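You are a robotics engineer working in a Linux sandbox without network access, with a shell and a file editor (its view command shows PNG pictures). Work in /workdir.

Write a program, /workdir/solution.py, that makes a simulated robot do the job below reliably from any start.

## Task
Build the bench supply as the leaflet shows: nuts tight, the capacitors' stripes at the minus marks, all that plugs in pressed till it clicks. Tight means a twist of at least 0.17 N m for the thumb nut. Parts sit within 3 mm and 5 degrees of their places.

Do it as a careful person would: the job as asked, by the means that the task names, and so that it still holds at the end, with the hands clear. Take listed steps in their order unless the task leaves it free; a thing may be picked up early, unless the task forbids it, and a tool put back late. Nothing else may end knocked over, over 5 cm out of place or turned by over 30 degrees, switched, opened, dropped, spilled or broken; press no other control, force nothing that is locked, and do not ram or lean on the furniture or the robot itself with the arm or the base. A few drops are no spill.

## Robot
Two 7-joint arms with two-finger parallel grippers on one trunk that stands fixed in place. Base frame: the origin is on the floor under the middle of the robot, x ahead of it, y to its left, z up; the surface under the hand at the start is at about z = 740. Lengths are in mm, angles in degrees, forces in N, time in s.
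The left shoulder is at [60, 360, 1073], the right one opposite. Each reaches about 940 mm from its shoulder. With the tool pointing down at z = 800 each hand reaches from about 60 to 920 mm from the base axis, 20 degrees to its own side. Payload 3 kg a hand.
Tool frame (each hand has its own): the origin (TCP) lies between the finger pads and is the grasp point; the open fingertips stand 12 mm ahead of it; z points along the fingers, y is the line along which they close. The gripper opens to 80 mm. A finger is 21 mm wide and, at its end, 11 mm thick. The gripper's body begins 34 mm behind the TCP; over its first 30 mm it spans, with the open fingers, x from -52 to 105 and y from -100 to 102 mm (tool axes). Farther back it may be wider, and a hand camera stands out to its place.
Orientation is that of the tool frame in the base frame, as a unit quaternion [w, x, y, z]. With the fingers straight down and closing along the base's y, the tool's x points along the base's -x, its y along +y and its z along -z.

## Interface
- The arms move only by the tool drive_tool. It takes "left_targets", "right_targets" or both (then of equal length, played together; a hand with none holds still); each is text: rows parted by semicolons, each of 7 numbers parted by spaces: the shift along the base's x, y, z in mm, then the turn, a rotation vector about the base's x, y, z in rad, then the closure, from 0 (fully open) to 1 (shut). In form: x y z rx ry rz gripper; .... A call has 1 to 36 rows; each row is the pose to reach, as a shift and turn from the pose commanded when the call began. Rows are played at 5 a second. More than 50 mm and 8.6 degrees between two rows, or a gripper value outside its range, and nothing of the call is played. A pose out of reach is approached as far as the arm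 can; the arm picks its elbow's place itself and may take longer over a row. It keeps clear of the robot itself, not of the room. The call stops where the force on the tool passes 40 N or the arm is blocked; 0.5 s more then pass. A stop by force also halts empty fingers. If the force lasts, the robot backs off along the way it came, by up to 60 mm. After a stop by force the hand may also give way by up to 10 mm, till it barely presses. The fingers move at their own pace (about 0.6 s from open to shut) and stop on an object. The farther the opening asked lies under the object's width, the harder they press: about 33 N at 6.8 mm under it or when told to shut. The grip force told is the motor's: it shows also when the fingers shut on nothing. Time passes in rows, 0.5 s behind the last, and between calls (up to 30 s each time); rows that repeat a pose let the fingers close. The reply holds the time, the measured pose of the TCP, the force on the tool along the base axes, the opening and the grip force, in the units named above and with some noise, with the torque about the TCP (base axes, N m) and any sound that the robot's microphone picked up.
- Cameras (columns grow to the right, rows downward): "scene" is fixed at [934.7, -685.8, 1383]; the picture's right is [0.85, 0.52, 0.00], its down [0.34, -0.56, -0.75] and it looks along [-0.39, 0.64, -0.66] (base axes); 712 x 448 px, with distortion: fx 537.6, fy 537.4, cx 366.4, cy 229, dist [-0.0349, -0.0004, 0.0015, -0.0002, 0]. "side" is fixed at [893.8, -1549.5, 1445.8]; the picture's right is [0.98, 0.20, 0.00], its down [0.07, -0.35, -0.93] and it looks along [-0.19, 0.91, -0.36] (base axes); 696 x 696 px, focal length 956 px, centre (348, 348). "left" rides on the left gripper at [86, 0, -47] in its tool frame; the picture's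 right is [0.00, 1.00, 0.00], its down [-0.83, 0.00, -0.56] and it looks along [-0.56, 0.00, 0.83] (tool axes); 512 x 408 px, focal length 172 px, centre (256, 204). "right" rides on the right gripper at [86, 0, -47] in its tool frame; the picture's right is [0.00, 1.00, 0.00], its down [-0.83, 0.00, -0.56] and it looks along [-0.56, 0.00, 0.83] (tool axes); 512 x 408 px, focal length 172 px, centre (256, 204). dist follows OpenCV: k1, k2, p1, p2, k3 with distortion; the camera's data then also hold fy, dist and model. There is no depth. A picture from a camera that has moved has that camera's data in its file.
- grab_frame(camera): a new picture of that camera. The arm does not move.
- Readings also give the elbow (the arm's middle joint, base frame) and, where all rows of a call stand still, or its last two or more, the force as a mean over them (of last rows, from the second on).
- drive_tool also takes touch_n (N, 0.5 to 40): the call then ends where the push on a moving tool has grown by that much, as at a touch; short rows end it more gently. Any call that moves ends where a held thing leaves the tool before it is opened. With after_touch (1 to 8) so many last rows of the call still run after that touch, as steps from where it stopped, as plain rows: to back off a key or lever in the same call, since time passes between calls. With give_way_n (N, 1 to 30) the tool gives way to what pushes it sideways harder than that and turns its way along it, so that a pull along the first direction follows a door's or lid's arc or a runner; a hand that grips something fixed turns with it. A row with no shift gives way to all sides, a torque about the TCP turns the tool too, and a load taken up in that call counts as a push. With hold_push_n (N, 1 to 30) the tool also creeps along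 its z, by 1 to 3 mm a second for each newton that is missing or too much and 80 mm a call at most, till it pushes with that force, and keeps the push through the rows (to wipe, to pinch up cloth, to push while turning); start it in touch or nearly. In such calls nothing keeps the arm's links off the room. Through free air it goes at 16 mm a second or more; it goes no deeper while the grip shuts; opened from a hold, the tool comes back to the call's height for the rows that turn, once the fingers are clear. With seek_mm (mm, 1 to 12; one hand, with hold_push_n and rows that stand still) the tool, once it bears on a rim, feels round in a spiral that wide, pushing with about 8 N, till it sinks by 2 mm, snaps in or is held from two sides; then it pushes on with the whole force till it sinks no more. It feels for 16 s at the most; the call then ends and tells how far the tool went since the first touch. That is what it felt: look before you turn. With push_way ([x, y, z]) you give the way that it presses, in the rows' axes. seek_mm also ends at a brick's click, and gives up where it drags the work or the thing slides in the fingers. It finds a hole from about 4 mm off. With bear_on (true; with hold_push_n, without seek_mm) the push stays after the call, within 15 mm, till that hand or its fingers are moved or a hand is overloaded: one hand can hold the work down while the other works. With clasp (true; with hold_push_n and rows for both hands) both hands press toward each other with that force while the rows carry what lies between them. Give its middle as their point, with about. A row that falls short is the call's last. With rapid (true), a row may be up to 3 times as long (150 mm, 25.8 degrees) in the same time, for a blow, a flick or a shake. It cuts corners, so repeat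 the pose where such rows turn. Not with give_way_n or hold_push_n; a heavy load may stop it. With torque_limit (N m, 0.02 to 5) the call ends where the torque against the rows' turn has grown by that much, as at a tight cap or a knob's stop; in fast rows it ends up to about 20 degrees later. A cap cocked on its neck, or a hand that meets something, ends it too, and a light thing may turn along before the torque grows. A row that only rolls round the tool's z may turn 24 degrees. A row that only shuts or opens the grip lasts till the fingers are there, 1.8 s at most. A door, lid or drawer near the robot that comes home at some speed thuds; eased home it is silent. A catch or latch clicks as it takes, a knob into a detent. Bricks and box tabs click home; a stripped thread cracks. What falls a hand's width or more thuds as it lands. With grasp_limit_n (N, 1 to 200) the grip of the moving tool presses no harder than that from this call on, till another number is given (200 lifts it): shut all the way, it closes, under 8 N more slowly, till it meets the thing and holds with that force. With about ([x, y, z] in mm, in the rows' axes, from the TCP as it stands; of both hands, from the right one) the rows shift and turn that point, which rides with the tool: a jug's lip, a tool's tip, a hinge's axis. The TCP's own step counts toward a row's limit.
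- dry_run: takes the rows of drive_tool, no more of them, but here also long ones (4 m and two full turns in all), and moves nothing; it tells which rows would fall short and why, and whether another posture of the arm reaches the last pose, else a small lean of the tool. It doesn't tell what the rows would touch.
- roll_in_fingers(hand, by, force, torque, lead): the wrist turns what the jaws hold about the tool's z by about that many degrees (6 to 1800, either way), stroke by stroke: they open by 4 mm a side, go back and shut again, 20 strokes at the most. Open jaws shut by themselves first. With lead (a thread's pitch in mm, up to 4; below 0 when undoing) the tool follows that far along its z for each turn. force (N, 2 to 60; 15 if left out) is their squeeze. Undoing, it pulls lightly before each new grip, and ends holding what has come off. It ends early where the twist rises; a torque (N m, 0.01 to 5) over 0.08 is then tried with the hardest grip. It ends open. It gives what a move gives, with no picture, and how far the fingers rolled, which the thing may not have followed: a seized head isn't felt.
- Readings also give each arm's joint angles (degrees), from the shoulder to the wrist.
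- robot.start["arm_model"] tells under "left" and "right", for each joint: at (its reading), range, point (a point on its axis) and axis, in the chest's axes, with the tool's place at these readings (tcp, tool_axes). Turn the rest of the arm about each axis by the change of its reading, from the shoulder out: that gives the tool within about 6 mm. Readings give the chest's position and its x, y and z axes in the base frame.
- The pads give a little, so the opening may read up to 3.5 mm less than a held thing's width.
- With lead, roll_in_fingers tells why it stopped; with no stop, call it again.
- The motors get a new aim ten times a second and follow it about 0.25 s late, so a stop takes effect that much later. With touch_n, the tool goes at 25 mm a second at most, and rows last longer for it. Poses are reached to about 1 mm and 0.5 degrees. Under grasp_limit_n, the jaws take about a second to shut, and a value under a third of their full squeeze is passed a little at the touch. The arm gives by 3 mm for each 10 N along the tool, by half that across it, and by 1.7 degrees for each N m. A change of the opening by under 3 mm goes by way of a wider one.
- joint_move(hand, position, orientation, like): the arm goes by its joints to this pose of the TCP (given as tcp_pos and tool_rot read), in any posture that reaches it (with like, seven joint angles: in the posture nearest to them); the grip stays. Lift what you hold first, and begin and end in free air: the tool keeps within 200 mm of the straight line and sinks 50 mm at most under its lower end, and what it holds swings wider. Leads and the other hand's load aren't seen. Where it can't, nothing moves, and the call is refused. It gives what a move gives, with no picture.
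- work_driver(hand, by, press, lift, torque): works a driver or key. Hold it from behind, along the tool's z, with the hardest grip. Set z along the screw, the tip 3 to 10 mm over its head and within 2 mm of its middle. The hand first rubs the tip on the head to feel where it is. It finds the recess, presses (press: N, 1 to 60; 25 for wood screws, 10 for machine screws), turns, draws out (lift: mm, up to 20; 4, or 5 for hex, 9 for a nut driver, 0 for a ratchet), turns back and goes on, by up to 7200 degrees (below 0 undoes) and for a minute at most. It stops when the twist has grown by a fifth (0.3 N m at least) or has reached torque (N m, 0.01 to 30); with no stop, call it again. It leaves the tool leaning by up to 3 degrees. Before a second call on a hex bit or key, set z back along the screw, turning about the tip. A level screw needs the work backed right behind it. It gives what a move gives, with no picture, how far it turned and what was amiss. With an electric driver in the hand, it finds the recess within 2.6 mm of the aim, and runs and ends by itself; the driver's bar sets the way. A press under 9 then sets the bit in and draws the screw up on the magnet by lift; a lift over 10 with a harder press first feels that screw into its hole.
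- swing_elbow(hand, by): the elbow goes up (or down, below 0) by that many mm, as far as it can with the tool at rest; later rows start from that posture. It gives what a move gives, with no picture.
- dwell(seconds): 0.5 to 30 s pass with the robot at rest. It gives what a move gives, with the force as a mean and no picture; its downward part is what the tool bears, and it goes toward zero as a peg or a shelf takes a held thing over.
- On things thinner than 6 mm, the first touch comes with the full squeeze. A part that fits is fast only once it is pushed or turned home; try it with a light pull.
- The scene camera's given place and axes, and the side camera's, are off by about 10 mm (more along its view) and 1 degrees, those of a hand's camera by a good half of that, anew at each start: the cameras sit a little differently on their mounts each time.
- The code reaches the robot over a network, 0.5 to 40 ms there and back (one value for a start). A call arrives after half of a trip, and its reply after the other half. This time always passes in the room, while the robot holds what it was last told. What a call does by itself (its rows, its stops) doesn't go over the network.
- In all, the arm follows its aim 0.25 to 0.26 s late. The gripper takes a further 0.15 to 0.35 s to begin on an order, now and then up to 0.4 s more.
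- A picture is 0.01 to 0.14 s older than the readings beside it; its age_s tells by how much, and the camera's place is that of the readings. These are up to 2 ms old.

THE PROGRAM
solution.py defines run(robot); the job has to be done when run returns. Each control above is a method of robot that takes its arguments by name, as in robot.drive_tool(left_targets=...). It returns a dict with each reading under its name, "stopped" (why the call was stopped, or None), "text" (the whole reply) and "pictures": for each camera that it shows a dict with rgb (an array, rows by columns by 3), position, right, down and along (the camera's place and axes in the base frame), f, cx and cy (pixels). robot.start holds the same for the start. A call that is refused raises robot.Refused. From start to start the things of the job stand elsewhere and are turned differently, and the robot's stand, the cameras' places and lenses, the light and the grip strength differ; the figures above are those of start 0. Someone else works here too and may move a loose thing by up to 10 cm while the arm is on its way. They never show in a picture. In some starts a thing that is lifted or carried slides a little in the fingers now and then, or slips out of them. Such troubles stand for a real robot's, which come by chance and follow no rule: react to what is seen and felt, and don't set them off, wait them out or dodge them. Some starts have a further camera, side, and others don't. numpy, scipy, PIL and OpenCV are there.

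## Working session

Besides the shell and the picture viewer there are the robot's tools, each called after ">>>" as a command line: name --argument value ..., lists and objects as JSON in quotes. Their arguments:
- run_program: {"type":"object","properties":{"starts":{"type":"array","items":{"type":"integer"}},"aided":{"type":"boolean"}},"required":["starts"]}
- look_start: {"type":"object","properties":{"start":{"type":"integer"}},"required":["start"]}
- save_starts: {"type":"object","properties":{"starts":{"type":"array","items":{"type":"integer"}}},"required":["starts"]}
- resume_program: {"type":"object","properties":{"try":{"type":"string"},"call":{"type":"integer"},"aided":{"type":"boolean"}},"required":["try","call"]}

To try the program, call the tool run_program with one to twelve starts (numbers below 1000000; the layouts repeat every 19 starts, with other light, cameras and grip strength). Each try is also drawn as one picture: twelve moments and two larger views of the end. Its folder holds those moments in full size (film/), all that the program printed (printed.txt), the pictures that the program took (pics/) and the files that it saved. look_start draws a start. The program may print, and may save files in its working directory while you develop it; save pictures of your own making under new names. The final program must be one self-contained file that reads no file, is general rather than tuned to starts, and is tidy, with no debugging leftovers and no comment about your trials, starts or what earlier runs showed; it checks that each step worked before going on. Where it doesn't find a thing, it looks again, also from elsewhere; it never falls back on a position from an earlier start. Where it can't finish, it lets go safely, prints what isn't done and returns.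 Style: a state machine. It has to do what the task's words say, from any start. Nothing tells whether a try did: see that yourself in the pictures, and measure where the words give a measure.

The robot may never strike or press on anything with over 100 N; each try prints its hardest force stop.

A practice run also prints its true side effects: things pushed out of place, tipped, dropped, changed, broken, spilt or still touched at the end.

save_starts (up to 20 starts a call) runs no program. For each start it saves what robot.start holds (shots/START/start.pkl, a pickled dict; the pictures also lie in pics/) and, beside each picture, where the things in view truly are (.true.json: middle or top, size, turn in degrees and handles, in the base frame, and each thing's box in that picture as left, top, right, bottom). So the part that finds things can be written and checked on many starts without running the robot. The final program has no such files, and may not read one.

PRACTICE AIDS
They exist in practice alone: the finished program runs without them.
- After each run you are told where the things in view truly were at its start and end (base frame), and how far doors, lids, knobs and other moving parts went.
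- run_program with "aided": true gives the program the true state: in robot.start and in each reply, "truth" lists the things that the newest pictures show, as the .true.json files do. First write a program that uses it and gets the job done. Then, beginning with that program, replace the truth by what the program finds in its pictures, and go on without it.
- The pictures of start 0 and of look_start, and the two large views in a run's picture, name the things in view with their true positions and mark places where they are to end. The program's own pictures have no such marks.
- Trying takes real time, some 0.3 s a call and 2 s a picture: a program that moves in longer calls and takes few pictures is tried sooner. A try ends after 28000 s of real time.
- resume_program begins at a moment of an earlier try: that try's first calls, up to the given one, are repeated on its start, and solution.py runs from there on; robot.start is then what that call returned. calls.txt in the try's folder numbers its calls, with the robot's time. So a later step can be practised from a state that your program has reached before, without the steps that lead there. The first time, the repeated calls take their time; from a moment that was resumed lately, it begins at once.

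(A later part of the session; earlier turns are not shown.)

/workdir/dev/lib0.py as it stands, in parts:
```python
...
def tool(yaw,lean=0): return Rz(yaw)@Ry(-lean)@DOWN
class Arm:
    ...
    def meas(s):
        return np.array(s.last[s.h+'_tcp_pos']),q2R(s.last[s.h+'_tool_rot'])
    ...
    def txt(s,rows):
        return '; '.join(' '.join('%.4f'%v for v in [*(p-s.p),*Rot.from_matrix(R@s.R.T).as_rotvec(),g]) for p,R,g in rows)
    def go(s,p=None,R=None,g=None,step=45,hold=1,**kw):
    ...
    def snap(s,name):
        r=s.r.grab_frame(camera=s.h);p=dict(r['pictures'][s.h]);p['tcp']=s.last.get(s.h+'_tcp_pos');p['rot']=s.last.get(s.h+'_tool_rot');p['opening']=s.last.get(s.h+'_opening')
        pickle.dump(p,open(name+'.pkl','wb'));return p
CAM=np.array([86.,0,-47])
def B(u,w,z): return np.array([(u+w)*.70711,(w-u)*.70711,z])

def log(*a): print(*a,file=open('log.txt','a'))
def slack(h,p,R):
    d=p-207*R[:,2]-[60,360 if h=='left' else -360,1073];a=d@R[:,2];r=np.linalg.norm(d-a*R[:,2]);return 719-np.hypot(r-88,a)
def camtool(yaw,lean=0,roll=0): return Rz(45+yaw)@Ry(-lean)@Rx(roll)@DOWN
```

>>> run_program --starts '[3,4,7,8,10,13,15,17,18]'

```text
start 3: the program ran to its end; ended at 45 s after 43 calls; force stops 0; side effects: none; picture: runs/005_start3/film.png
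truly, at the start (base frame, mm): supply chassis middle [579.0, -76.0, 774.0], turned -41.0 degrees; ring transformer middle [364.0, 109.0, 755.0], turned -41.0 degrees; clamp disc middle [391.0, 23.0, 746.0], turned -54.0 degrees; board spacer middle [463.0, 215.0, 747.0], turned -27.0 degrees; board spacer middle [524.0, 148.0, 747.0], turned -60.0 degrees; regulator board middle [576.0, 187.0, 757.0], turned -45.0 degrees; cooling fan middle [806.0, -100.0, 760.0], turned -44.0 degrees; thumb nut middle [408.0, 184.0, 748.0], turned -41.0 degrees; thumb nut middle [457.0, 122.0, 748.0], turned -65.0 degrees; thumb nut middle [451.0, 67.0, 748.0], turned -43.0 degrees; smoothing capacitor middle [732.0, -286.0, 765.0], turned -45.0 degrees; smoothing capacitor middle [770.0, -325.0, 765.0], turned -45.0 degrees; square rectifier middle [694.0, -248.0, 755.0], turned -45.0 degrees; cube relay middle [750.0, -192.0, 780.0], turned -45.0 degrees; fuse carrier middle [786.0, -228.0, 765.0], turned -45.0 degrees; heat sink middle [824.0, -265.0, 791.0], turned -45.0 degrees
truly, at the end (base frame, mm): supply chassis middle [579.0, -76.0, 774.0], turned -41.0 degrees; ring transformer middle [364.0, 109.0, 755.0], turned -41.0 degrees; clamp disc middle [391.0, 23.0, 746.0], turned -54.0 degrees; board spacer middle [463.0, 215.0, 747.0], turned -27.0 degrees; board spacer middle [524.0, 148.0, 747.0], turned -60.0 degrees; regulator board middle [576.0, 187.0, 757.0], turned -45.0 degrees; cooling fan middle [806.0, -100.0, 760.0], turned -44.0 degrees; thumb nut middle [408.0, 184.0, 748.0], turned -41.0 degrees; thumb nut middle [457.0, 122.0, 748.0], turned -65.0 degrees; thumb nut middle [451.0, 67.0, 748.0], turned -43.0 degrees; smoothing capacitor middle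 [732.0, -286.0, 765.0], turned -45.0 degrees; smoothing capacitor middle [770.0, -325.0, 765.0], turned -45.0 degrees; square rectifier middle [694.0, -248.0, 755.0], turned -45.0 degrees; cube relay middle [750.0, -192.0, 780.0], turned -45.0 degrees; fuse carrier middle [786.0, -228.0, 765.0], turned -45.0 degrees; heat sink middle [824.0, -265.0, 791.0], turned -45.0 degrees

start 4: the program ran to its end; ended at 46 s after 43 calls; force stops 0; side effects: none; picture: runs/005_start4/film.png
truly, at the start (base frame, mm): supply chassis middle [606.0, -76.0, 774.0], turned -55.0 degrees; ring transformer middle [369.0, 85.0, 755.0], turned -48.0 degrees; clamp disc middle [415.0, 2.0, 746.0], turned -34.0 degrees; board spacer middle [471.0, 193.0, 747.0], turned -27.0 degrees; board spacer middle [518.0, 141.0, 747.0], turned -20.0 degrees; regulator board middle [576.0, 187.0, 757.0], turned -45.0 degrees; cooling fan middle [816.0, -121.0, 760.0], turned -41.0 degrees; thumb nut middle [458.0, 48.0, 748.0], turned -37.0 degrees; thumb nut middle [442.0, 125.0, 748.0], turned -71.0 degrees; thumb nut middle [491.0, 86.0, 748.0], turned -45.0 degrees; smoothing capacitor middle [732.0, -286.0, 765.0], turned -45.0 degrees; smoothing capacitor middle [770.0, -325.0, 765.0], turned -45.0 degrees; square rectifier middle [694.0, -248.0, 755.0], turned -45.0 degrees; cube relay middle [750.0, -192.0, 780.0], turned -45.0 degrees; fuse carrier middle [786.0, -228.0, 765.0], turned -45.0 degrees; heat sink middle [824.0, -265.0, 791.0], turned -45.0 degrees
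truly, at the end (base frame, mm): supply chassis middle [606.0, -76.0, 774.0], turned -55.0 degrees; ring transformer middle [369.0, 85.0, 755.0], turned -48.0 degrees; clamp disc middle [415.0, 2.0, 746.0], turned -34.0 degrees; board spacer middle [471.0, 193.0, 747.0], turned -27.0 degrees; board spacer middle [518.0, 141.0, 747.0], turned -20.0 degrees; regulator board middle [576.0, 187.0, 757.0], turned -45.0 degrees; cooling fan middle [816.0, -121.0, 760.0], turned -41.0 degrees; thumb nut middle [458.0, 48.0, 748.0], turned -37.0 degrees; thumb nut middle [442.0, 125.0, 748.0], turned -71.0 degrees; thumb nut middle [491.0, 86.0, 748.0], turned -45.0 degrees; smoothing capacitor middle [732.0, -286.0, 765.0], turned -45.0 degrees; smoothing capacitor middle [770.0, -325.0, 765.0], turned -45.0 degrees; square rectifier middle [694.0, -248.0, 755.0], turned -45.0 degrees; cube relay middle [750.0, -192.0, 780.0], turned -45.0 degrees; fuse carrier middle [786.0, -228.0, 765.0], turned -45.0 degrees; heat sink middle [824.0, -265.0, 791.0], turned -45.0 degrees
SHORT left [ 400.  250. 1000.]
SHORT left [ 350.  400. 1050.]

start 7: the program ran to its end; ended at 49 s after 43 calls; force stops 0; side effects: none; picture: runs/005_start7/film.png
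truly, at the start (base frame, mm): supply chassis middle [580.0, -76.0, 774.0], turned -48.0 degrees; ring transformer middle [352.0, 93.0, 755.0], turned -53.0 degrees; clamp disc middle [436.0, 49.0, 746.0], turned -39.0 degrees; board spacer middle [457.0, 230.0, 747.0], turned -37.0 degrees; board spacer middle [474.0, 164.0, 747.0], turned -15.0 degrees; regulator board middle [576.0, 187.0, 757.0], turned -45.0 degrees; cooling fan middle [909.0, -125.0, 760.0], turned -30.0 degrees; thumb nut middle [411.0, 142.0, 748.0], turned -45.0 degrees; thumb nut middle [555.0, 119.0, 748.0], turned -35.0 degrees; thumb nut middle [480.0, 103.0, 748.0], turned -62.0 degrees; smoothing capacitor middle [732.0, -286.0, 765.0], turned -45.0 degrees; smoothing capacitor middle [770.0, -325.0, 765.0], turned -45.0 degrees; square rectifier middle [694.0, -248.0, 755.0], turned -45.0 degrees; cube relay middle [750.0, -192.0, 780.0], turned -45.0 degrees; fuse carrier middle [786.0, -228.0, 765.0], turned -45.0 degrees; heat sink middle [824.0, -265.0, 791.0], turned -45.0 degrees
truly, at the end (base frame, mm): supply chassis middle [580.0, -76.0, 774.0], turned -48.0 degrees; ring transformer middle [352.0, 93.0, 755.0], turned -53.0 degrees; clamp disc middle [436.0, 49.0, 746.0], turned -39.0 degrees; board spacer middle [457.0, 230.0, 747.0], turned -37.0 degrees; board spacer middle [474.0, 164.0, 747.0], turned -15.0 degrees; regulator board middle [576.0, 187.0, 757.0], turned -45.0 degrees; cooling fan middle [909.0, -125.0, 760.0], turned -30.0 degrees; thumb nut middle [411.0, 142.0, 748.0], turned -45.0 degrees; thumb nut middle [555.0, 119.0, 748.0], turned -35.0 degrees; thumb nut middle [480.0, 103.0, 748.0], turned -62.0 degrees; smoothing capacitor middle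 [732.0, -286.0, 765.0], turned -45.0 degrees; smoothing capacitor middle [770.0, -325.0, 765.0], turned -45.0 degrees; square rectifier middle [694.0, -248.0, 755.0], turned -45.0 degrees; cube relay middle [750.0, -192.0, 780.0], turned -45.0 degrees; fuse carrier middle [786.0, -228.0, 765.0], turned -45.0 degrees; heat sink middle [824.0, -265.0, 791.0], turned -45.0 degrees

start 8: the program ran to its end; ended at 46 s after 43 calls; force stops 0; side effects: none; picture: runs/005_start8/film.png
truly, at the start (base frame, mm): supply chassis middle [591.0, -61.0, 774.0], turned -50.0 degrees; ring transformer middle [368.0, 101.0, 755.0], turned -47.0 degrees; clamp disc middle [410.0, 26.0, 746.0], turned -49.0 degrees; board spacer middle [531.0, 125.0, 747.0], turned -72.0 degrees; board spacer middle [465.0, 178.0, 747.0], turned -22.0 degrees; regulator board middle [576.0, 187.0, 757.0], turned -45.0 degrees; cooling fan middle [931.0, -197.0, 760.0], turned -27.0 degrees; thumb nut middle [390.0, 169.0, 748.0], turned -36.0 degrees; thumb nut middle [426.0, 141.0, 748.0], turned -47.0 degrees; thumb nut middle [462.0, 97.0, 748.0], turned -53.0 degrees; smoothing capacitor middle [732.0, -286.0, 765.0], turned -45.0 degrees; smoothing capacitor middle [770.0, -325.0, 765.0], turned -45.0 degrees; square rectifier middle [694.0, -248.0, 755.0], turned -45.0 degrees; cube relay middle [750.0, -192.0, 780.0], turned -45.0 degrees; fuse carrier middle [786.0, -228.0, 765.0], turned -45.0 degrees; heat sink middle [824.0, -265.0, 791.0], turned -45.0 degrees
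truly, at the end (base frame, mm): supply chassis middle [591.0, -61.0, 774.0], turned -50.0 degrees; ring transformer middle [368.0, 101.0, 755.0], turned -47.0 degrees; clamp disc middle [410.0, 26.0, 746.0], turned -49.0 degrees; board spacer middle [531.0, 125.0, 747.0], turned -72.0 degrees; board spacer middle [465.0, 178.0, 747.0], turned -22.0 degrees; regulator board middle [576.0, 187.0, 757.0], turned -45.0 degrees; cooling fan middle [931.0, -197.0, 760.0], turned -27.0 degrees; thumb nut middle [390.0, 169.0, 748.0], turned -36.0 degrees; thumb nut middle [426.0, 141.0, 748.0], turned -47.0 degrees; thumb nut middle [462.0, 97.0, 748.0], turned -53.0 degrees; smoothing capacitor middle [732.0, -286.0, 765.0], turned -45.0 degrees; smoothing capacitor middle [770.0, -325.0, 765.0], turned -45.0 degrees; square rectifier middle [694.0, -248.0, 755.0], turned -45.0 degrees; cube relay middle [750.0, -192.0, 780.0], turned -45.0 degrees; fuse carrier middle [786.0, -228.0, 765.0], turned -45.0 degrees; heat sink middle [824.0, -265.0, 791.0], turned -45.0 degrees
SHORT left [435.57948318 110.30888318 843.        ]
SHORT left [555.78818318 159.80658318 853.        ]
SHORT left [605.28588318 -59.39751682 883.        ]
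SHORT left [562.85928318 -25.45568318 883.        ]

start 10: the program ran to its end; ended at 45 s after 43 calls; force stops 0; side effects: none; picture: runs/005_start10/film.png
truly, at the start (base frame, mm): supply chassis middle [604.0, -76.0, 774.0], turned -37.0 degrees; ring transformer middle [376.0, 89.0, 755.0], turned -27.0 degrees; clamp disc middle [445.0, 49.0, 746.0], turned -46.0 degrees; board spacer middle [463.0, 178.0, 747.0], turned -23.0 degrees; board spacer middle [511.0, 175.0, 747.0], turned -72.0 degrees; regulator board middle [576.0, 187.0, 757.0], turned -45.0 degrees; cooling fan middle [825.0, -111.0, 760.0], turned -37.0 degrees; thumb nut middle [407.0, 1.0, 748.0], turned -32.0 degrees; thumb nut middle [441.0, 143.0, 748.0], turned -48.0 degrees; thumb nut middle [496.0, 100.0, 748.0], turned -21.0 degrees; smoothing capacitor middle [732.0, -286.0, 765.0], turned -45.0 degrees; smoothing capacitor middle [770.0, -325.0, 765.0], turned -45.0 degrees; square rectifier middle [694.0, -248.0, 755.0], turned -45.0 degrees; cube relay middle [750.0, -192.0, 780.0], turned -45.0 degrees; fuse carrier middle [786.0, -228.0, 765.0], turned -45.0 degrees; heat sink middle [824.0, -265.0, 791.0], turned -45.0 degrees
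truly, at the end (base frame, mm): supply chassis middle [604.0, -76.0, 774.0], turned -37.0 degrees; ring transformer middle [376.0, 89.0, 755.0], turned -27.0 degrees; clamp disc middle [445.0, 49.0, 746.0], turned -46.0 degrees; board spacer middle [463.0, 178.0, 747.0], turned -23.0 degrees; board spacer middle [511.0, 175.0, 747.0], turned -72.0 degrees; regulator board middle [576.0, 187.0, 757.0], turned -45.0 degrees; cooling fan middle [825.0, -111.0, 760.0], turned -37.0 degrees; thumb nut middle [407.0, 1.0, 748.0], turned -32.0 degrees; thumb nut middle [441.0, 143.0, 748.0], turned -48.0 degrees; thumb nut middle [496.0, 100.0, 748.0], turned -21.0 degrees; smoothing capacitor middle [732.0, -286.0, 765.0], turned -45.0 degrees; smoothing capacitor middle [770.0, -325.0, 765.0], turned -45.0 degrees; square rectifier middle [694.0, -248.0, 755.0], turned -45.0 degrees; cube relay middle [750.0, -192.0, 780.0], turned -45.0 degrees; fuse carrier middle [786.0, -228.0, 765.0], turned -45.0 degrees; heat sink middle [824.0, -265.0, 791.0], turned -45.0 degrees

start 13: the program ran to its end; ended at 46 s after 43 calls; force stops 0; side effects: none; picture: runs/005_start13/film.png
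truly, at the start (base frame, mm): supply chassis middle [600.0, -53.0, 774.0], turned -50.0 degrees; ring transformer middle [385.0, 94.0, 755.0], turned -45.0 degrees; clamp disc middle [418.0, 24.0, 746.0], turned -45.0 degrees; board spacer middle [526.0, 119.0, 747.0], turned -21.0 degrees; board spacer middle [511.0, 152.0, 747.0], turned -35.0 degrees; regulator board middle [576.0, 187.0, 757.0], turned -45.0 degrees; cooling fan middle [921.0, -146.0, 760.0], turned -58.0 degrees; thumb nut middle [434.0, 161.0, 748.0], turned -46.0 degrees; thumb nut middle [469.0, 121.0, 748.0], turned -51.0 degrees; thumb nut middle [484.0, 76.0, 748.0], turned -50.0 degrees; smoothing capacitor middle [732.0, -286.0, 765.0], turned -45.0 degrees; smoothing capacitor middle [770.0, -325.0, 765.0], turned -45.0 degrees; square rectifier middle [694.0, -248.0, 755.0], turned -45.0 degrees; cube relay middle [750.0, -192.0, 780.0], turned -45.0 degrees; fuse carrier middle [786.0, -228.0, 765.0], turned -45.0 degrees; heat sink middle [824.0, -265.0, 791.0], turned -45.0 degrees
truly, at the end (base frame, mm): supply chassis middle [600.0, -53.0, 774.0], turned -50.0 degrees; ring transformer middle [385.0, 94.0, 755.0], turned -45.0 degrees; clamp disc middle [418.0, 24.0, 746.0], turned -45.0 degrees; board spacer middle [526.0, 119.0, 747.0], turned -21.0 degrees; board spacer middle [511.0, 152.0, 747.0], turned -35.0 degrees; regulator board middle [576.0, 187.0, 757.0], turned -45.0 degrees; cooling fan middle [921.0, -146.0, 760.0], turned -58.0 degrees; thumb nut middle [434.0, 161.0, 748.0], turned -46.0 degrees; thumb nut middle [469.0, 121.0, 748.0], turned -51.0 degrees; thumb nut middle [484.0, 76.0, 748.0], turned -50.0 degrees; smoothing capacitor middle [732.0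, -286.0, 765.0], turned -45.0 degrees; smoothing capacitor middle [770.0, -325.0, 765.0], turned -45.0 degrees; square rectifier middle [694.0, -248.0, 755.0], turned -45.0 degrees; cube relay middle [750.0, -192.0, 780.0], turned -45.0 degrees; fuse carrier middle [786.0, -228.0, 765.0], turned -45.0 degrees; heat sink middle [824.0, -265.0, 791.0], turned -45.0 degrees

start 15: the program ran to its end; ended at 47 s after 43 calls; force stops 0; side effects: none; picture: runs/005_start15/film.png
truly, at the start (base frame, mm): supply chassis middle [607.0, -68.0, 774.0], turned -51.0 degrees; ring transformer middle [355.0, 105.0, 755.0], turned -56.0 degrees; clamp disc middle [439.0, 24.0, 746.0], turned -52.0 degrees; board spacer middle [407.0, 62.0, 747.0], turned -25.0 degrees; board spacer middle [517.0, 145.0, 747.0], turned -21.0 degrees; regulator board middle [576.0, 187.0, 757.0], turned -45.0 degrees; cooling fan middle [882.0, -304.0, 760.0], turned -59.0 degrees; thumb nut middle [433.0, 161.0, 748.0], turned -66.0 degrees; thumb nut middle [457.0, 103.0, 748.0], turned -47.0 degrees; thumb nut middle [502.0, 75.0, 748.0], turned -61.0 degrees; smoothing capacitor middle [732.0, -286.0, 765.0], turned -45.0 degrees; smoothing capacitor middle [770.0, -325.0, 765.0], turned -45.0 degrees; square rectifier middle [694.0, -248.0, 755.0], turned -45.0 degrees; cube relay middle [750.0, -192.0, 780.0], turned -45.0 degrees; fuse carrier middle [786.0, -228.0, 765.0], turned -45.0 degrees; heat sink middle [824.0, -265.0, 791.0], turned -45.0 degrees
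truly, at the end (base frame, mm): supply chassis middle [607.0, -68.0, 774.0], turned -51.0 degrees; ring transformer middle [355.0, 105.0, 755.0], turned -56.0 degrees; clamp disc middle [439.0, 24.0, 746.0], turned -52.0 degrees; board spacer middle [407.0, 62.0, 747.0], turned -25.0 degrees; board spacer middle [517.0, 145.0, 747.0], turned -21.0 degrees; regulator board middle [576.0, 187.0, 757.0], turned -45.0 degrees; cooling fan middle [882.0, -304.0, 760.0], turned -59.0 degrees; thumb nut middle [433.0, 161.0, 748.0], turned -66.0 degrees; thumb nut middle [457.0, 103.0, 748.0], turned -47.0 degrees; thumb nut middle [502.0, 75.0, 748.0], turned -61.0 degrees; smoothing capacitor middle [732.0, -286.0, 765.0], turned -45.0 degrees; smoothing capacitor middle [770.0, -325.0, 765.0], turned -45.0 degrees; square rectifier middle [694.0, -248.0, 755.0], turned -45.0 degrees; cube relay middle [750.0, -192.0, 780.0], turned -45.0 degrees; fuse carrier middle [786.0, -228.0, 765.0], turned -45.0 degrees; heat sink middle [824.0, -265.0, 791.0], turned -45.0 degrees
SHORT left [435.57948318 110.30888318 843.        ]
SHORT left [555.78818318 159.80658318 853.        ]
SHORT left [514.63825208  47.94565208 923.74870452]
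SHORT left [ 400.  250. 1000.]

start 17: the program ran to its end; ended at 46 s after 43 calls; force stops 0; side effects: none; picture: runs/005_start17/film.png
truly, at the start (base frame, mm): supply chassis middle [586.0, -77.0, 774.0], turned -46.0 degrees; ring transformer middle [350.0, 97.0, 755.0], turned -41.0 degrees; clamp disc middle [413.0, 32.0, 746.0], turned -53.0 degrees; board spacer middle [437.0, 195.0, 747.0], turned -36.0 degrees; board spacer middle [463.0, 172.0, 747.0], turned -50.0 degrees; regulator board middle [576.0, 187.0, 757.0], turned -45.0 degrees; cooling fan middle [940.0, -211.0, 760.0], turned -48.0 degrees; thumb nut middle [408.0, 164.0, 748.0], turned -13.0 degrees; thumb nut middle [443.0, 136.0, 748.0], turned -41.0 degrees; thumb nut middle [484.0, 79.0, 748.0], turned -48.0 degrees; smoothing capacitor middle [732.0, -286.0, 765.0], turned -45.0 degrees; smoothing capacitor middle [770.0, -325.0, 765.0], turned -45.0 degrees; square rectifier middle [694.0, -248.0, 755.0], turned -45.0 degrees; cube relay middle [750.0, -192.0, 780.0], turned -45.0 degrees; fuse carrier middle [786.0, -228.0, 765.0], turned -45.0 degrees; heat sink middle [824.0, -265.0, 791.0], turned -45.0 degrees
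truly, at the end (base frame, mm): supply chassis middle [586.0, -77.0, 774.0], turned -46.0 degrees; ring transformer middle [350.0, 97.0, 755.0], turned -41.0 degrees; clamp disc middle [413.0, 32.0, 746.0], turned -53.0 degrees; board spacer middle [437.0, 195.0, 747.0], turned -36.0 degrees; board spacer middle [463.0, 172.0, 747.0], turned -50.0 degrees; regulator board middle [576.0, 187.0, 757.0], turned -45.0 degrees; cooling fan middle [940.0, -211.0, 760.0], turned -48.0 degrees; thumb nut middle [408.0, 164.0, 748.0], turned -13.0 degrees; thumb nut middle [443.0, 136.0, 748.0], turned -41.0 degrees; thumb nut middle [484.0, 79.0, 748.0], turned -48.0 degrees; smoothing capacitor middle [732.0, -286.0, 765.0], turned -45.0 degrees; smoothing capacitor middle [770.0, -325.0, 765.0], turned -45.0 degrees; square rectifier middle [694.0, -248.0, 755.0], turned -45.0 degrees; cube relay middle [750.0, -192.0, 780.0], turned -45.0 degrees; fuse carrier middle [786.0, -228.0, 765.0], turned -45.0 degrees; heat sink middle [824.0, -265.0, 791.0], turned -45.0 degrees

start 18: the program ran to its end; ended at 46 s after 43 calls; force stops 0; side effects: none; picture: runs/005_start18/film.png
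truly, at the start (base frame, mm): supply chassis middle [601.0, -49.0, 774.0], turned -47.0 degrees; ring transformer middle [353.0, 69.0, 755.0], turned -49.0 degrees; clamp disc middle [422.0, 35.0, 746.0], turned -40.0 degrees; board spacer middle [473.0, 188.0, 747.0], turned -58.0 degrees; board spacer middle [450.0, 155.0, 747.0], turned -61.0 degrees; regulator board middle [576.0, 187.0, 757.0], turned -45.0 degrees; cooling fan middle [918.0, -134.0, 760.0], turned -38.0 degrees; thumb nut middle [391.0, 162.0, 748.0], turned -39.0 degrees; thumb nut middle [409.0, 103.0, 748.0], turned -35.0 degrees; thumb nut middle [492.0, 95.0, 748.0], turned -24.0 degrees; smoothing capacitor middle [732.0, -286.0, 765.0], turned -45.0 degrees; smoothing capacitor middle [770.0, -325.0, 765.0], turned -45.0 degrees; square rectifier middle [694.0, -248.0, 755.0], turned -45.0 degrees; cube relay middle [750.0, -192.0, 780.0], turned -45.0 degrees; fuse carrier middle [786.0, -228.0, 765.0], turned -45.0 degrees; heat sink middle [824.0, -265.0, 791.0], turned -45.0 degrees
truly, at the end (base frame, mm): supply chassis middle [601.0, -49.0, 774.0], turned -47.0 degrees; ring transformer middle [353.0, 69.0, 755.0], turned -49.0 degrees; clamp disc middle [422.0, 35.0, 746.0], turned -40.0 degrees; board spacer middle [473.0, 188.0, 747.0], turned -58.0 degrees; board spacer middle [450.0, 155.0, 747.0], turned -61.0 degrees; regulator board middle [576.0, 187.0, 757.0], turned -45.0 degrees; cooling fan middle [918.0, -134.0, 760.0], turned -38.0 degrees; thumb nut middle [391.0, 162.0, 748.0], turned -39.0 degrees; thumb nut middle [409.0, 103.0, 748.0], turned -35.0 degrees; thumb nut middle [492.0, 95.0, 748.0], turned -24.0 degrees; smoothing capacitor middle [732.0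, -286.0, 765.0], turned -45.0 degrees; smoothing capacitor middle [770.0, -325.0, 765.0], turned -45.0 degrees; square rectifier middle [694.0, -248.0, 755.0], turned -45.0 degrees; cube relay middle [750.0, -192.0, 780.0], turned -45.0 degrees; fuse carrier middle [786.0, -228.0, 765.0], turned -45.0 degrees; heat sink middle [824.0, -265.0, 791.0], turned -45.0 degrees
```

```bash
cd /workdir
grep -E " go " runs/005_start10/log.txt | head -14 | cut -c1-150;grep -E " go " runs/005_start17/log.txt | head -14 | cut -c1-150; grep -B1 -A22 "^time" runs/005_start17/log.txt | head -24|cut -c1-250
```

```text
right go [ 500. -450. 1050.] err [-1.8 -0.6  0. ] [0.11 0.   0.  ] F [0.5, 1.0, -0.3] op 80.1 t 1.8 pics [] 1.00
left go [449.7  82.  953. ] err [-0.  -0.6  0.3] [-0.09  0.21  0.03] F [0.2, 0.7, -0.3] op 79.8 t 3.8 pics [] 1.29
left go [435.6 110.3 843. ] err [-1.9  1.3 -0.5] [-0.09  0.21  0.03] F [-1.1, -0.1, 0.8] op 79.8 t 5.1 pics [] 1.03
left go [555.8 159.8 853. ] err [ 1.4  0.9 -2.2] [-0.13  0.32  0.03] F [0.3, 0.6, -0.5] op 79.8 t 6.4 pics [] 0.84
left go [514.6  47.9 923.7] err [ 1.5 -0.1 -0.1] [ 0.08 -0.24  0.17] F [-0.1, -0.5, -0.2] op 79.8 t 8.0 pics [] 1.07
left go [656.3  90.6 881.1] err [-0.4 -0.3 -0.9] [-0.1   0.08 -0.17] F [-0.2, -0.1, 0.0] op 79.8 t 10.1 pics [] 1.18
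left go [704.3  39.6 883. ] err [-0.2 -0.2 -0.3] [-0.04  0.11  0.13] F [0.2, 0.0, -0.2] op 79.8 t 11.8 pics [] 1.03
left go [605.3 -59.4 883. ] err [ 0.2 -1.2 -0.1] [-0.11 -0.04  0.13] F [-1.0, -1.0, -0.1] op 79.8 t 13.3 pics [] 0.91
left go [562.9 -25.5 883. ] err [0.3 0.8 0.6] [ 0.11 -0.04 -0.18] F [0.0, 0.6, 0.2] op 79.8 t 16.5 pics [] 1.65
left go [595.  23. 883.] err [1.  0.8 0.2] [ 0.02 -0.16  0.11] F [-0.4, -0.2, 0.1] op 79.8 t 18.0 pics [] 0.91
left go [507.3 119.2 883. ] err [0.4 0.2 0.8] [-0.14 -0.21  0.07] F [-1.1, 0.0, -0.1] op 79.8 t 20.4 pics [] 1.63
left go [ 400.  250. 1000.] err [0.5 1.5 0.8] [0.   0.   0.11] F [0.2, -0.4, 0.4] op 79.8 t 22.1 pics [] 0.97
left go [ 350.  400. 1050.] err [0.6 2.3 2.7] [0.   0.   0.11] F [0.3, -0.3, -0.6] op 79.8 t 23.6 pics [] 1.31
right go [ 767.9 -222.   953. ] err [-0.4  0.  -0.8] [-0.11 -0.04  0.18] F [0.4, -0.8, -0.4] op 80.1 t 26.1 pics [] 1.77
right go [ 500. -450. 1050.] err [-0.6 -0.6  0. ] [ 0.11 -0.11  0.  ] F [0.4, 0.2, -0.3] op 79.8 t 2.0 pics [] 1.49
left go [449.7  82.  953. ] err [-0.2  0.5  0.5] [0.17 0.19 0.18] F [-0.1, 1.2, 0.5] op 80.0 t 3.9 pics [] 1.53
left go [435.6 110.3 843. ] err [-0.3 -0.8  0.4] [0.17 0.19 0.03] F [-0.1, -0.4, -0.7] op 80.0 t 5.3 pics [] 1.07
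left go [555.8 159.8 853. ] err [ 0.3 -0.2 -0.2] [ 0.    0.   -0.08] F [0.2, -0.2, -0.3] op 80.0 t 6.8 pics [] 1.14
left go [514.6  47.9 923.7] err [-0.6 -1.9 -0.4] [-0.06  0.09  0.16] F [0.4, 0.6, 0.7] op 80.0 t 8.3 pics [] 0.87
left go [656.3  90.6 881.1] err [ 0.1  0.2 -0.1] [ 0.14 -0.06  0.03] F [-0.1, -0.1, -0.8] op 80.0 t 10.5 pics [] 1.12
left go [704.3  39.6 883. ] err [-0.3 -0.4  0.3] [-0.21 -0.09  0.03] F [0.0, -0.1, 0.6] op 80.0 t 12.0 pics [] 1.03
left go [605.3 -59.4 883. ] err [ 0.  -0.6  0.3] [-0.17 -0.19  0.03] F [-0.9, 0.5, 0.4] op 80.0 t 13.6 pics [] 1.02
left go [562.9 -25.5 883. ] err [-0.1 -0.3  0.8] [ 0.11 -0.04 -0.03] F [-0.9, 0.2, 0.0] op 80.0 t 16.8 pics [] 1.80
left go [595.  23. 883.] err [ 0.3 -1.2  0. ] [ 0.02 -0.16 -0.3 ] F [0.0, 0.2, -0.2] op 80.0 t 18.3 pics [] 0.88
left go [507.3 119.2 883. ] err [-0.1 -0.4 -0.1] [-0.24 -0.08  0.07] F [1.0, -0.9, 0.0] op 80.0 t 20.6 pics [] 1.25
left go [ 400.  250. 1000.] err [-1.3 -0.8  0.1] [-0.23  0.    0.11] F [0.0, -0.5, -0.4] op 80.0 t 22.4 pics [] 1.37
left go [ 350.  400. 1050.] err [ 0.7 -0.7  0.3] [-0.23  0.    0.11] F [-0.1, 0.3, 0.6] op 80.0 t 23.9 pics [] 1.63
right go [ 767.9 -222.   953. ] err [ 0.1 -0.4 -0.2] [ 0.19 -0.17  0.18] F [-1.0, 0.3, -0.4] op 79.8 t 26.6 pics [] 1.50
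```

```bash
cd /workdir; for s in 4 8 15; do grep -E " go " runs/005_start$s/log.txt | head -23 | cut -c1-110; echo; done; grep -A22 "^time" runs/005_start8/log.txt | head -22|cut -c1-250
```

```text
right go [ 500. -450. 1050.] err [-1.9  3.   0.8] [0.11 0.   0.  ] F [0.1, 0.1, -0.3] op 80.0 t 2.0 pics [] 1.
left go [449.7  82.  953. ] err [ 1.9  3.2 -1.1] [-0.26  0.02 -0.08] F [0.7, -0.3, 0.2] op 80.1 t 4.0 pics [] 
left go [435.6 110.3 843. ] err [ 1.5 -0.5 -1.1] [-0.26  0.02 -0.08] F [-0.3, 0.7, -0.6] op 80.1 t 5.3 pics []
left go [555.8 159.8 853. ] err [ 1.7 -1.1 -2.5] [-0.3   0.12 -0.23] F [0.3, 0.2, 0.4] op 80.1 t 6.7 pics [] 1
left go [514.6  47.9 923.7] err [-1.6 -0.7  0.8] [-0.1  -0.31  0.02] F [1.0, 1.1, -0.2] op 80.1 t 8.3 pics [] 
left go [656.3  90.6 881.1] err [-2.3  0.9 -1.8] [-0.04  0.23 -0.21] F [0.6, -0.2, 0.1] op 80.1 t 10.4 pics []
left go [704.3  39.6 883. ] err [-2.2 -1.  -0.8] [0.11 0.04 0.18] F [0.4, -0.4, -0.2] op 80.1 t 12.0 pics [] 0
left go [605.3 -59.4 883. ] err [ 2.3  0.3 -1.9] [0.11 0.04 0.18] F [-0.4, 0.0, 0.5] op 80.1 t 13.7 pics [] 0.
left go [562.9 -25.5 883. ] err [ 0.1 -0.8  0.3] [-0.26 -0.02 -0.03] F [-0.2, -1.0, 0.4] op 80.1 t 16.9 pics [
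left go [595.  23. 883.] err [ 1.9 -0.9  0.6] [-0.16 -0.02  0.11] F [-0.3, 0.6, 0.8] op 80.1 t 18.4 pics [] 1.
left go [507.3 119.2 883. ] err [ 0.7 -1.2  0.6] [-0.11  0.01  0.07] F [0.1, 0.3, -0.6] op 80.1 t 20.8 pics []
left go [ 400.  250. 1000.] err [ 1.1  0.5 -4.3] [ 0.23 -0.11  0.23] F [0.3, 1.4, 0.5] op 80.1 t 22.7 pics [] 
left go [ 350.  400. 1050.] err [ 0.3 -1.1  4. ] [-0.23  0.   -0.11] F [-0.3, -0.2, -0.8] op 80.1 t 24.2 pics 
right go [ 767.9 -222.   953. ] err [ 1.6 -0.5  0.9] [-0.13  0.32  0.03] F [-0.4, 0.5, -0.5] op 80.0 t 26.9 pi
right go [ 746.7 -271.5  873. ] err [-0.2  0.3 -1.4] [-0.13  0.32 -0.08] F [0.3, 0.3, 0.0] op 80.0 t 28.2 pics
right go [ 828.5 -147.3  895.4] err [-3.3  1.4  1.5] [-0.1   0.01  0.16] F [0.6, -0.2, -0.4] op 80.0 t 29.8 pi
right go [ 733.8 -171.3  943.7] err [-2.6 -0.2  0.3] [ 0.11  0.19 -0.17] F [0.6, 0.6, -0.2] op 80.0 t 31.2 pic
right go [714.8 -48.9 892.3] err [ 0.9 -1.4 -0.1] [ 0.2  -0.25 -0.19] F [0.2, -0.2, 0.8] op 80.0 t 33.2 pics [
right go [647.7 -59.4 883. ] err [-1.3 -1.2 -0.1] [ 0.04 -0.11 -0.08] F [-0.4, -0.8, 0.0] op 80.0 t 34.4 pics 
right go [ 635.4 -107.9  883. ] err [ 0.3 -0.2  0.1] [-0.07 -0.09  0.11] F [0.0, -0.2, -0.5] op 80.0 t 36.8 pi
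right go [ 831.6 -223.4  883. ] err [ 0.7 -0.2 -0.7] [-0.12  0.3   0.08] F [0.1, 0.1, 0.0] op 80.0 t 41.4 pics
right go [ 806.5 -220.   883. ] err [0.1 0.5 0.8] [-0.24 -0.09 -0.06] F [0.0, 0.3, -0.3] op 80.0 t 43.1 pics [
right go [ 893.9 -199.2  906.9] err [-0.4 -1.1  0.6] [-0.16  0.06  0.12] F [-0.2, 0.7, -0.1] op 80.0 t 46.1 pi

right go [ 500. -450. 1050.] err [0.5 0.8 1.9] [-0.11  0.    0.  ] F [0.1, -0.1, 0.9] op 79.9 t 2.6 pics [] 2.
left go [449.7  82.  953. ] err [-1.1  3.5  0.3] [0.11 0.04 0.03] F [0.4, -0.8, -0.5] op 80.1 t 4.6 pics [] 1.
left go [435.6 110.3 843. ] err [ 0.5 -0.8 -4.6] [0.11 0.04 0.03] F [0.0, -1.5, -0.1] op 80.1 t 6.0 pics [] 1.
left go [555.8 159.8 853. ] err [-1.3  0.8  4.3] [0.06 0.15 0.03] F [-0.7, 0.3, 0.8] op 80.1 t 7.3 pics [] 1.1
left go [514.6  47.9 923.7] err [ 2.8 -1.1 -1.2] [-0.21 -0.33 -0.04] F [-0.5, 0.1, 0.0] op 80.1 t 8.8 pics [] 
left go [656.3  90.6 881.1] err [ 2.1  0.2 -1. ] [ 0.11 -0.07 -0.07] F [-0.3, -0.8, 0.2] op 80.1 t 11.1 pics [
left go [704.3  39.6 883. ] err [ 1.1  0.1 -0.6] [ 0.    0.   -0.23] F [0.2, 1.0, -0.4] op 80.1 t 12.6 pics []
left go [605.3 -59.4 883. ] err [2.3 2.4 3.6] [-0.06 -0.15 -0.08] F [0.4, 0.6, 0.9] op 80.1 t 14.3 pics [] 1.2
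left go [562.9 -25.5 883. ] err [-1.2 -2.7 -3. ] [ 0.03  0.36 -0.03] F [0.5, 0.4, -0.1] op 80.1 t 17.4 pics []
left go [595.  23. 883.] err [ 1.1  1.2 -1.5] [-0.05 -0.25  0.21] F [-0.3, -1.0, 0.0] op 80.1 t 19.1 pics [] 1
left go [507.3 119.2 883. ] err [-1.2  1.1 -0.1] [ 0.17 -0.48  0.3 ] F [-0.2, 0.9, 0.4] op 80.1 t 21.4 pics []
left go [ 400.  250. 1000.] err [ 1.5  0.3 -0.2] [-0.11 -0.34  0.23] F [-0.2, -0.5, 0.3] op 80.1 t 23.2 pics [
left go [ 350.  400. 1050.] err [ 0.1  0.6 -0.1] [-0.11 -0.34  0.23] F [0.7, -0.2, -0.1] op 80.1 t 24.7 pics [
right go [ 767.9 -222.   953. ] err [-0.1  0.7  2. ] [-0.11 -0.04 -0.18] F [0.2, 0.5, -0.5] op 79.9 t 27.3 pic
right go [ 746.7 -271.5  873. ] err [-1.1  0.5  1.7] [-0.11 -0.04 -0.18] F [0.8, 0.2, -1.0] op 79.9 t 28.7 pic
right go [ 828.5 -147.3  895.4] err [-0.5  0.4  3. ] [ 0.18  0.26 -0.07] F [-0.9, 0.9, -0.3] op 79.9 t 30.2 pi
right go [ 733.8 -171.3  943.7] err [-1.8  1.8 -0.1] [-0.32 -0.02 -0.12] F [0.0, 0.7, -1.1] op 79.9 t 31.6 pic
right go [714.8 -48.9 892.3] err [-0.3  0.8  0.6] [ 0.18  0.13 -0.07] F [-0.8, -0.2, 0.4] op 79.9 t 33.5 pics 
right go [647.7 -59.4 883. ] err [ 1.8  1.3 -0.4] [ 0.    0.   -0.08] F [-0.4, -1.0, 0.3] op 79.9 t 34.9 pics 
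right go [ 635.4 -107.9  883. ] err [ 0.4 -0.8  0.1] [-0.14 -0.18 -0.14] F [-0.3, -0.4, 0.0] op 79.9 t 37.2 pi
right go [ 831.6 -223.4  883. ] err [ 0.4  1.8 -0.3] [0.19 0.17 0.08] F [0.0, -0.4, 0.5] op 79.9 t 41.7 pics [
right go [ 806.5 -220.   883. ] err [-0.2 -0.3 -0.3] [ 0.01 -0.16 -0.06] F [0.1, -0.3, -0.1] op 79.9 t 43.5 pi
right go [ 893.9 -199.2  906.9] err [ 0.1 -1.1 -1. ] [-0.13  0.06 -0.1 ] F [0.9, 0.4, 0.1] op 79.9 t 46.4 pics

right go [ 500. -450. 1050.] err [-2.8  0.5  1.9] [-0.11  0.    0.  ] F [0.2, -0.9, 0.6] op 79.8 t 2.6 pics []
left go [449.7  82.  953. ] err [ 2.1  1.9 -0.1] [ 0.04 -0.11 -0.08] F [0.7, 0.0, 0.2] op 79.8 t 4.6 pics [] 1
left go [435.6 110.3 843. ] err [ 4.1  1.2 -0.1] [ 0.04 -0.11 -0.23] F [-0.1, 0.1, -0.3] op 79.8 t 5.9 pics []
left go [555.8 159.8 853. ] err [-3.3  4.1  0.2] [0.17 0.19 0.18] F [0.5, -0.1, 0.4] op 79.8 t 7.3 pics [] 0.8
left go [514.6  47.9 923.7] err [-1.7 -4.7 -0.7] [-0.32 -0.14  0.08] F [-0.2, 0.2, -0.4] op 79.8 t 9.0 pics []
left go [656.3  90.6 881.1] err [0.3 0.5 1.9] [0.09 0.04 0.02] F [0.4, 0.2, 0.0] op 79.8 t 11.2 pics [] 1.11
left go [704.3  39.6 883. ] err [-0.8  1.   1.6] [ 0.12  0.3  -0.33] F [-0.3, 0.1, -0.8] op 79.8 t 12.7 pics [
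left go [605.3 -59.4 883. ] err [0.2 2.8 0.9] [ 0.11  0.04 -0.23] F [0.7, -1.1, -0.2] op 79.8 t 14.3 pics [] 0
left go [562.9 -25.5 883. ] err [ 0.7 -0.3  0.9] [ 0.02 -0.26 -0.39] F [-0.5, 0.0, 0.2] op 79.8 t 17.4 pics []
left go [595.  23. 883.] err [1.5 0.6 1.9] [ 0.02 -0.16 -0.05] F [0.5, -0.3, 0.3] op 79.8 t 19.0 pics [] 0.80
left go [507.3 119.2 883. ] err [ 1.8 -1.2  1.7] [-0.14 -0.21 -0.06] F [-0.7, 0.6, -0.3] op 79.8 t 21.4 pics [
left go [ 400.  250. 1000.] err [ 3.  -1.7 -2.6] [-0.11 -0.11 -0.34] F [-0.2, 0.2, 0.1] op 79.8 t 23.1 pics []
left go [ 350.  400. 1050.] err [0.7 0.9 3.4] [-0.11 -0.11  0.11] F [0.4, -0.3, 1.1] op 79.8 t 24.6 pics [] 1.
right go [ 767.9 -222.   953. ] err [-1.1  0.5 -1.3] [-0.17 -0.19  0.03] F [0.1, 0.8, -0.1] op 79.8 t 27.3 pic
right go [ 746.7 -271.5  873. ] err [-0.9  0.8  1.2] [-0.06 -0.15  0.03] F [0.4, 0.4, -0.1] op 79.8 t 28.7 pic
right go [ 828.5 -147.3  895.4] err [0.1 1.3 1.2] [-0.25  0.08  0.  ] F [-0.1, -0.5, 0.8] op 79.8 t 30.4 pics 
right go [ 733.8 -171.3  943.7] err [ 0.2  0.4 -1.1] [ 0.14 -0.09  0.2 ] F [0.8, 0.2, -0.1] op 79.8 t 31.8 pic
right go [714.8 -48.9 892.3] err [ 2.  -1.4 -1.2] [-0.1  -0.13 -0.17] F [0.4, 0.6, 0.3] op 79.8 t 33.7 pics []
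right go [647.7 -59.4 883. ] err [0.8 0.6 0. ] [-0.15  0.06 -0.08] F [0.7, 0.5, -0.2] op 79.8 t 35.0 pics [] 0
right go [ 635.4 -107.9  883. ] err [ 0.2 -0.7  1.1] [ 0.02 -0.16 -0.05] F [-0.8, -0.4, -0.5] op 79.8 t 37.4 p
right go [ 831.6 -223.4  883. ] err [-0.1  0.3 -1.1] [ 0.04  0.11 -0.03] F [-0.2, 0.3, 0.2] op 79.8 t 41.9 pic
right go [ 806.5 -220.   883. ] err [-0.   0.3  0.1] [0.16 0.01 0.11] F [0.0, -0.4, 0.0] op 79.8 t 43.7 pics [
right go [ 893.9 -199.2  906.9] err [-0.5  0.4 -0.5] [-0.14  0.17  0.01] F [-0.9, -0.3, -0.1] op 79.8 t 46.6 p

time: 6.0
left_tcp_pos: [436.1, 109.5, 838.4]
left_tool_rot: [0.0, -0.383, 0.924, 0.001]
left_wrist_force: [0.0, -1.5, -0.1]
left_moment: [0.02, 0.0, 0.0]
left_opening: 80.1
left_grasp_force: 0.0
left_joint angles: [17.8, 11.1, 14.7, 146.5, -7.2, 22.9, 83.9]
left_elbow: [184.0, 299.1, 1365.2]
right_tcp_pos: [500.4, -449.3, 1051.7]
right_tool_rot: [0.0, 0.0, 1.0, 0.0]
right_wrist_force: [0.0, -0.1, 0.2]
right_moment: [0.0, -0.02, 0.01]
right_opening: 79.9
right_grasp_force: 0.2
right_joint angles: [-22.6, -15.8, 10.7, 138.7, 3.5, 56.9, -14.2]
right_elbow: [57.2, -345.8, 1399.0]
left joints allow a turn about the tool's z of: [330.0, -40.0]
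chest position: [0.3, 0.0, 1073.0]
chest axes: [[1.0, 0.0, 0.0001], [0.0, 1.0, 0.0], [-0.0001, 0.0, 1.0]]
left go [435.6 110.3 843. ] err [ 0.5 -0.8 -4.6] [0.11 0.04 0.03] F [0.0, -1.5, -0.1] op 80.1 t 6.0 pics [] 1.11
time: 7.3
```

```bash
cd /workdir; cat > dev/e4.py <<'E'
def run(robot):
    L=Arm(robot,'left');Rr=Arm(robot,'right')
    n=[0]
    def look(arm,u,w,z,yaw,lean=0,roll=0,step=30):
        R=camtool(yaw,lean,roll);p=B(u,w,z)-R@CAM
        arm.go(p,R,step=step,hold=4)
        n[0]+=1;arm.snap('v%02d_%s'%(n[0],arm.h))
    def watch(arm,k):
        for i in range(k):
            arm.last=robot.dwell(seconds=0.5);log('   dwell',arm.last['time'],(arm.meas()[0]-arm.p).round(1),arm.last['chest position'],arm.last['left_wrist_force'])
    Rr.go([500,-450,1050],tool(0))
    L.go([450,82,953],tool(45));watch(L,8)
    L.go([435,110,843]);watch(L,8)
    def smooth(p,n):
        rows=[(L.p+(np.array(p)-L.p)*(lambda t:t**3*(10-15*t+6*t*t))(i/n),L.R,0) for i in range(1,n+1)]
        L.last=robot.drive_tool(left_targets=L.txt(rows));L.p=np.array(p,float);log('smooth',n,(L.meas()[0]-L.p).round(1))
    smooth([555,160,853],8);watch(L,4)
    smooth([435,110,843],14);watch(L,4)
    for d in ([1,0,0],[0,.5,0],[0,0,.5],[-.3,-.3,0],[5,0,0],[0,0,-10],[0,0,10]):
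        L.go(L.p+d,hold=0);watch(L,2)
    # leaflet right side
    L.go([500,100,950],tool(45))
    for a in [(560,480,950,-10,30),(570,490,900,-25,35),(560,520,990,-20,35)]: look(L,*a)
    L.go([550,150,1000],tool(0))
    Rr.go([550,-200,1000],tool(0))
    for a in [([550,110,950],-90,50),([550,60,930],-90,56),([750,0,1000],-135,45)][:2]:
        L.go(a[0],tool(a[1],a[2]),step=30,hold=4);n[0]+=1;L.snap('h%02d_left'%n[0])
    for yaw in (45,90,135,-90):
        Rr.go([550,-200,1000],tool(yaw),hold=4);n[0]+=1;L.snap('h%02d_left'%n[0]);log('other',n[0],Rr.last['right_tcp_pos'],Rr.last['right_tool_rot'])
E
cat dev/lib0.py dev/e4.py > solution.py
```

```text
(no output)
```

>>> run_program --starts '[8]'

```text
start 8: the program ran to its end; ended at 88 s after 71 calls; force stops 0; side effects: none; picture: runs/006_start8/film.png
truly, at the start (base frame, mm): supply chassis middle [591.0, -61.0, 774.0], turned -50.0 degrees; ring transformer middle [368.0, 101.0, 755.0], turned -47.0 degrees; clamp disc middle [410.0, 26.0, 746.0], turned -49.0 degrees; board spacer middle [531.0, 125.0, 747.0], turned -72.0 degrees; board spacer middle [465.0, 178.0, 747.0], turned -22.0 degrees; regulator board middle [576.0, 187.0, 757.0], turned -45.0 degrees; cooling fan middle [931.0, -197.0, 760.0], turned -27.0 degrees; thumb nut middle [390.0, 169.0, 748.0], turned -36.0 degrees; thumb nut middle [426.0, 141.0, 748.0], turned -47.0 degrees; thumb nut middle [462.0, 97.0, 748.0], turned -53.0 degrees; smoothing capacitor middle [732.0, -286.0, 765.0], turned -45.0 degrees; smoothing capacitor middle [770.0, -325.0, 765.0], turned -45.0 degrees; square rectifier middle [694.0, -248.0, 755.0], turned -45.0 degrees; cube relay middle [750.0, -192.0, 780.0], turned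 -45.0 degrees; fuse carrier middle [786.0, -228.0, 765.0], turned -45.0 degrees; heat sink middle [824.0, -265.0, 791.0], turned -45.0 degrees
truly, at the end (base frame, mm): supply chassis middle [591.0, -61.0, 774.0], turned -50.0 degrees; ring transformer middle [368.0, 101.0, 755.0], turned -47.0 degrees; clamp disc middle [410.0, 26.0, 746.0], turned -49.0 degrees; board spacer middle [531.0, 125.0, 747.0], turned -72.0 degrees; board spacer middle [465.0, 178.0, 747.0], turned -22.0 degrees; regulator board middle [576.0, 187.0, 757.0], turned -45.0 degrees; cooling fan middle [931.0, -197.0, 760.0], turned -27.0 degrees; thumb nut middle [390.0, 169.0, 748.0], turned -36.0 degrees; thumb nut middle [426.0, 141.0, 748.0], turned -47.0 degrees; thumb nut middle [462.0, 97.0, 748.0], turned -53.0 degrees; smoothing capacitor middle [732.0, -286.0, 765.0], turned -45.0 degrees; smoothing capacitor middle [770.0, -325.0, 765.0], turned -45.0 degrees; square rectifier middle [694.0, -248.0, 755.0], turned -45.0 degrees; cube relay middle [750.0, -192.0, 780.0], turned -45.0 degrees; fuse carrier middle [786.0, -228.0, 765.0], turned -45.0 degrees; heat sink middle [824.0, -265.0, 791.0], turned -45.0 degrees
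```

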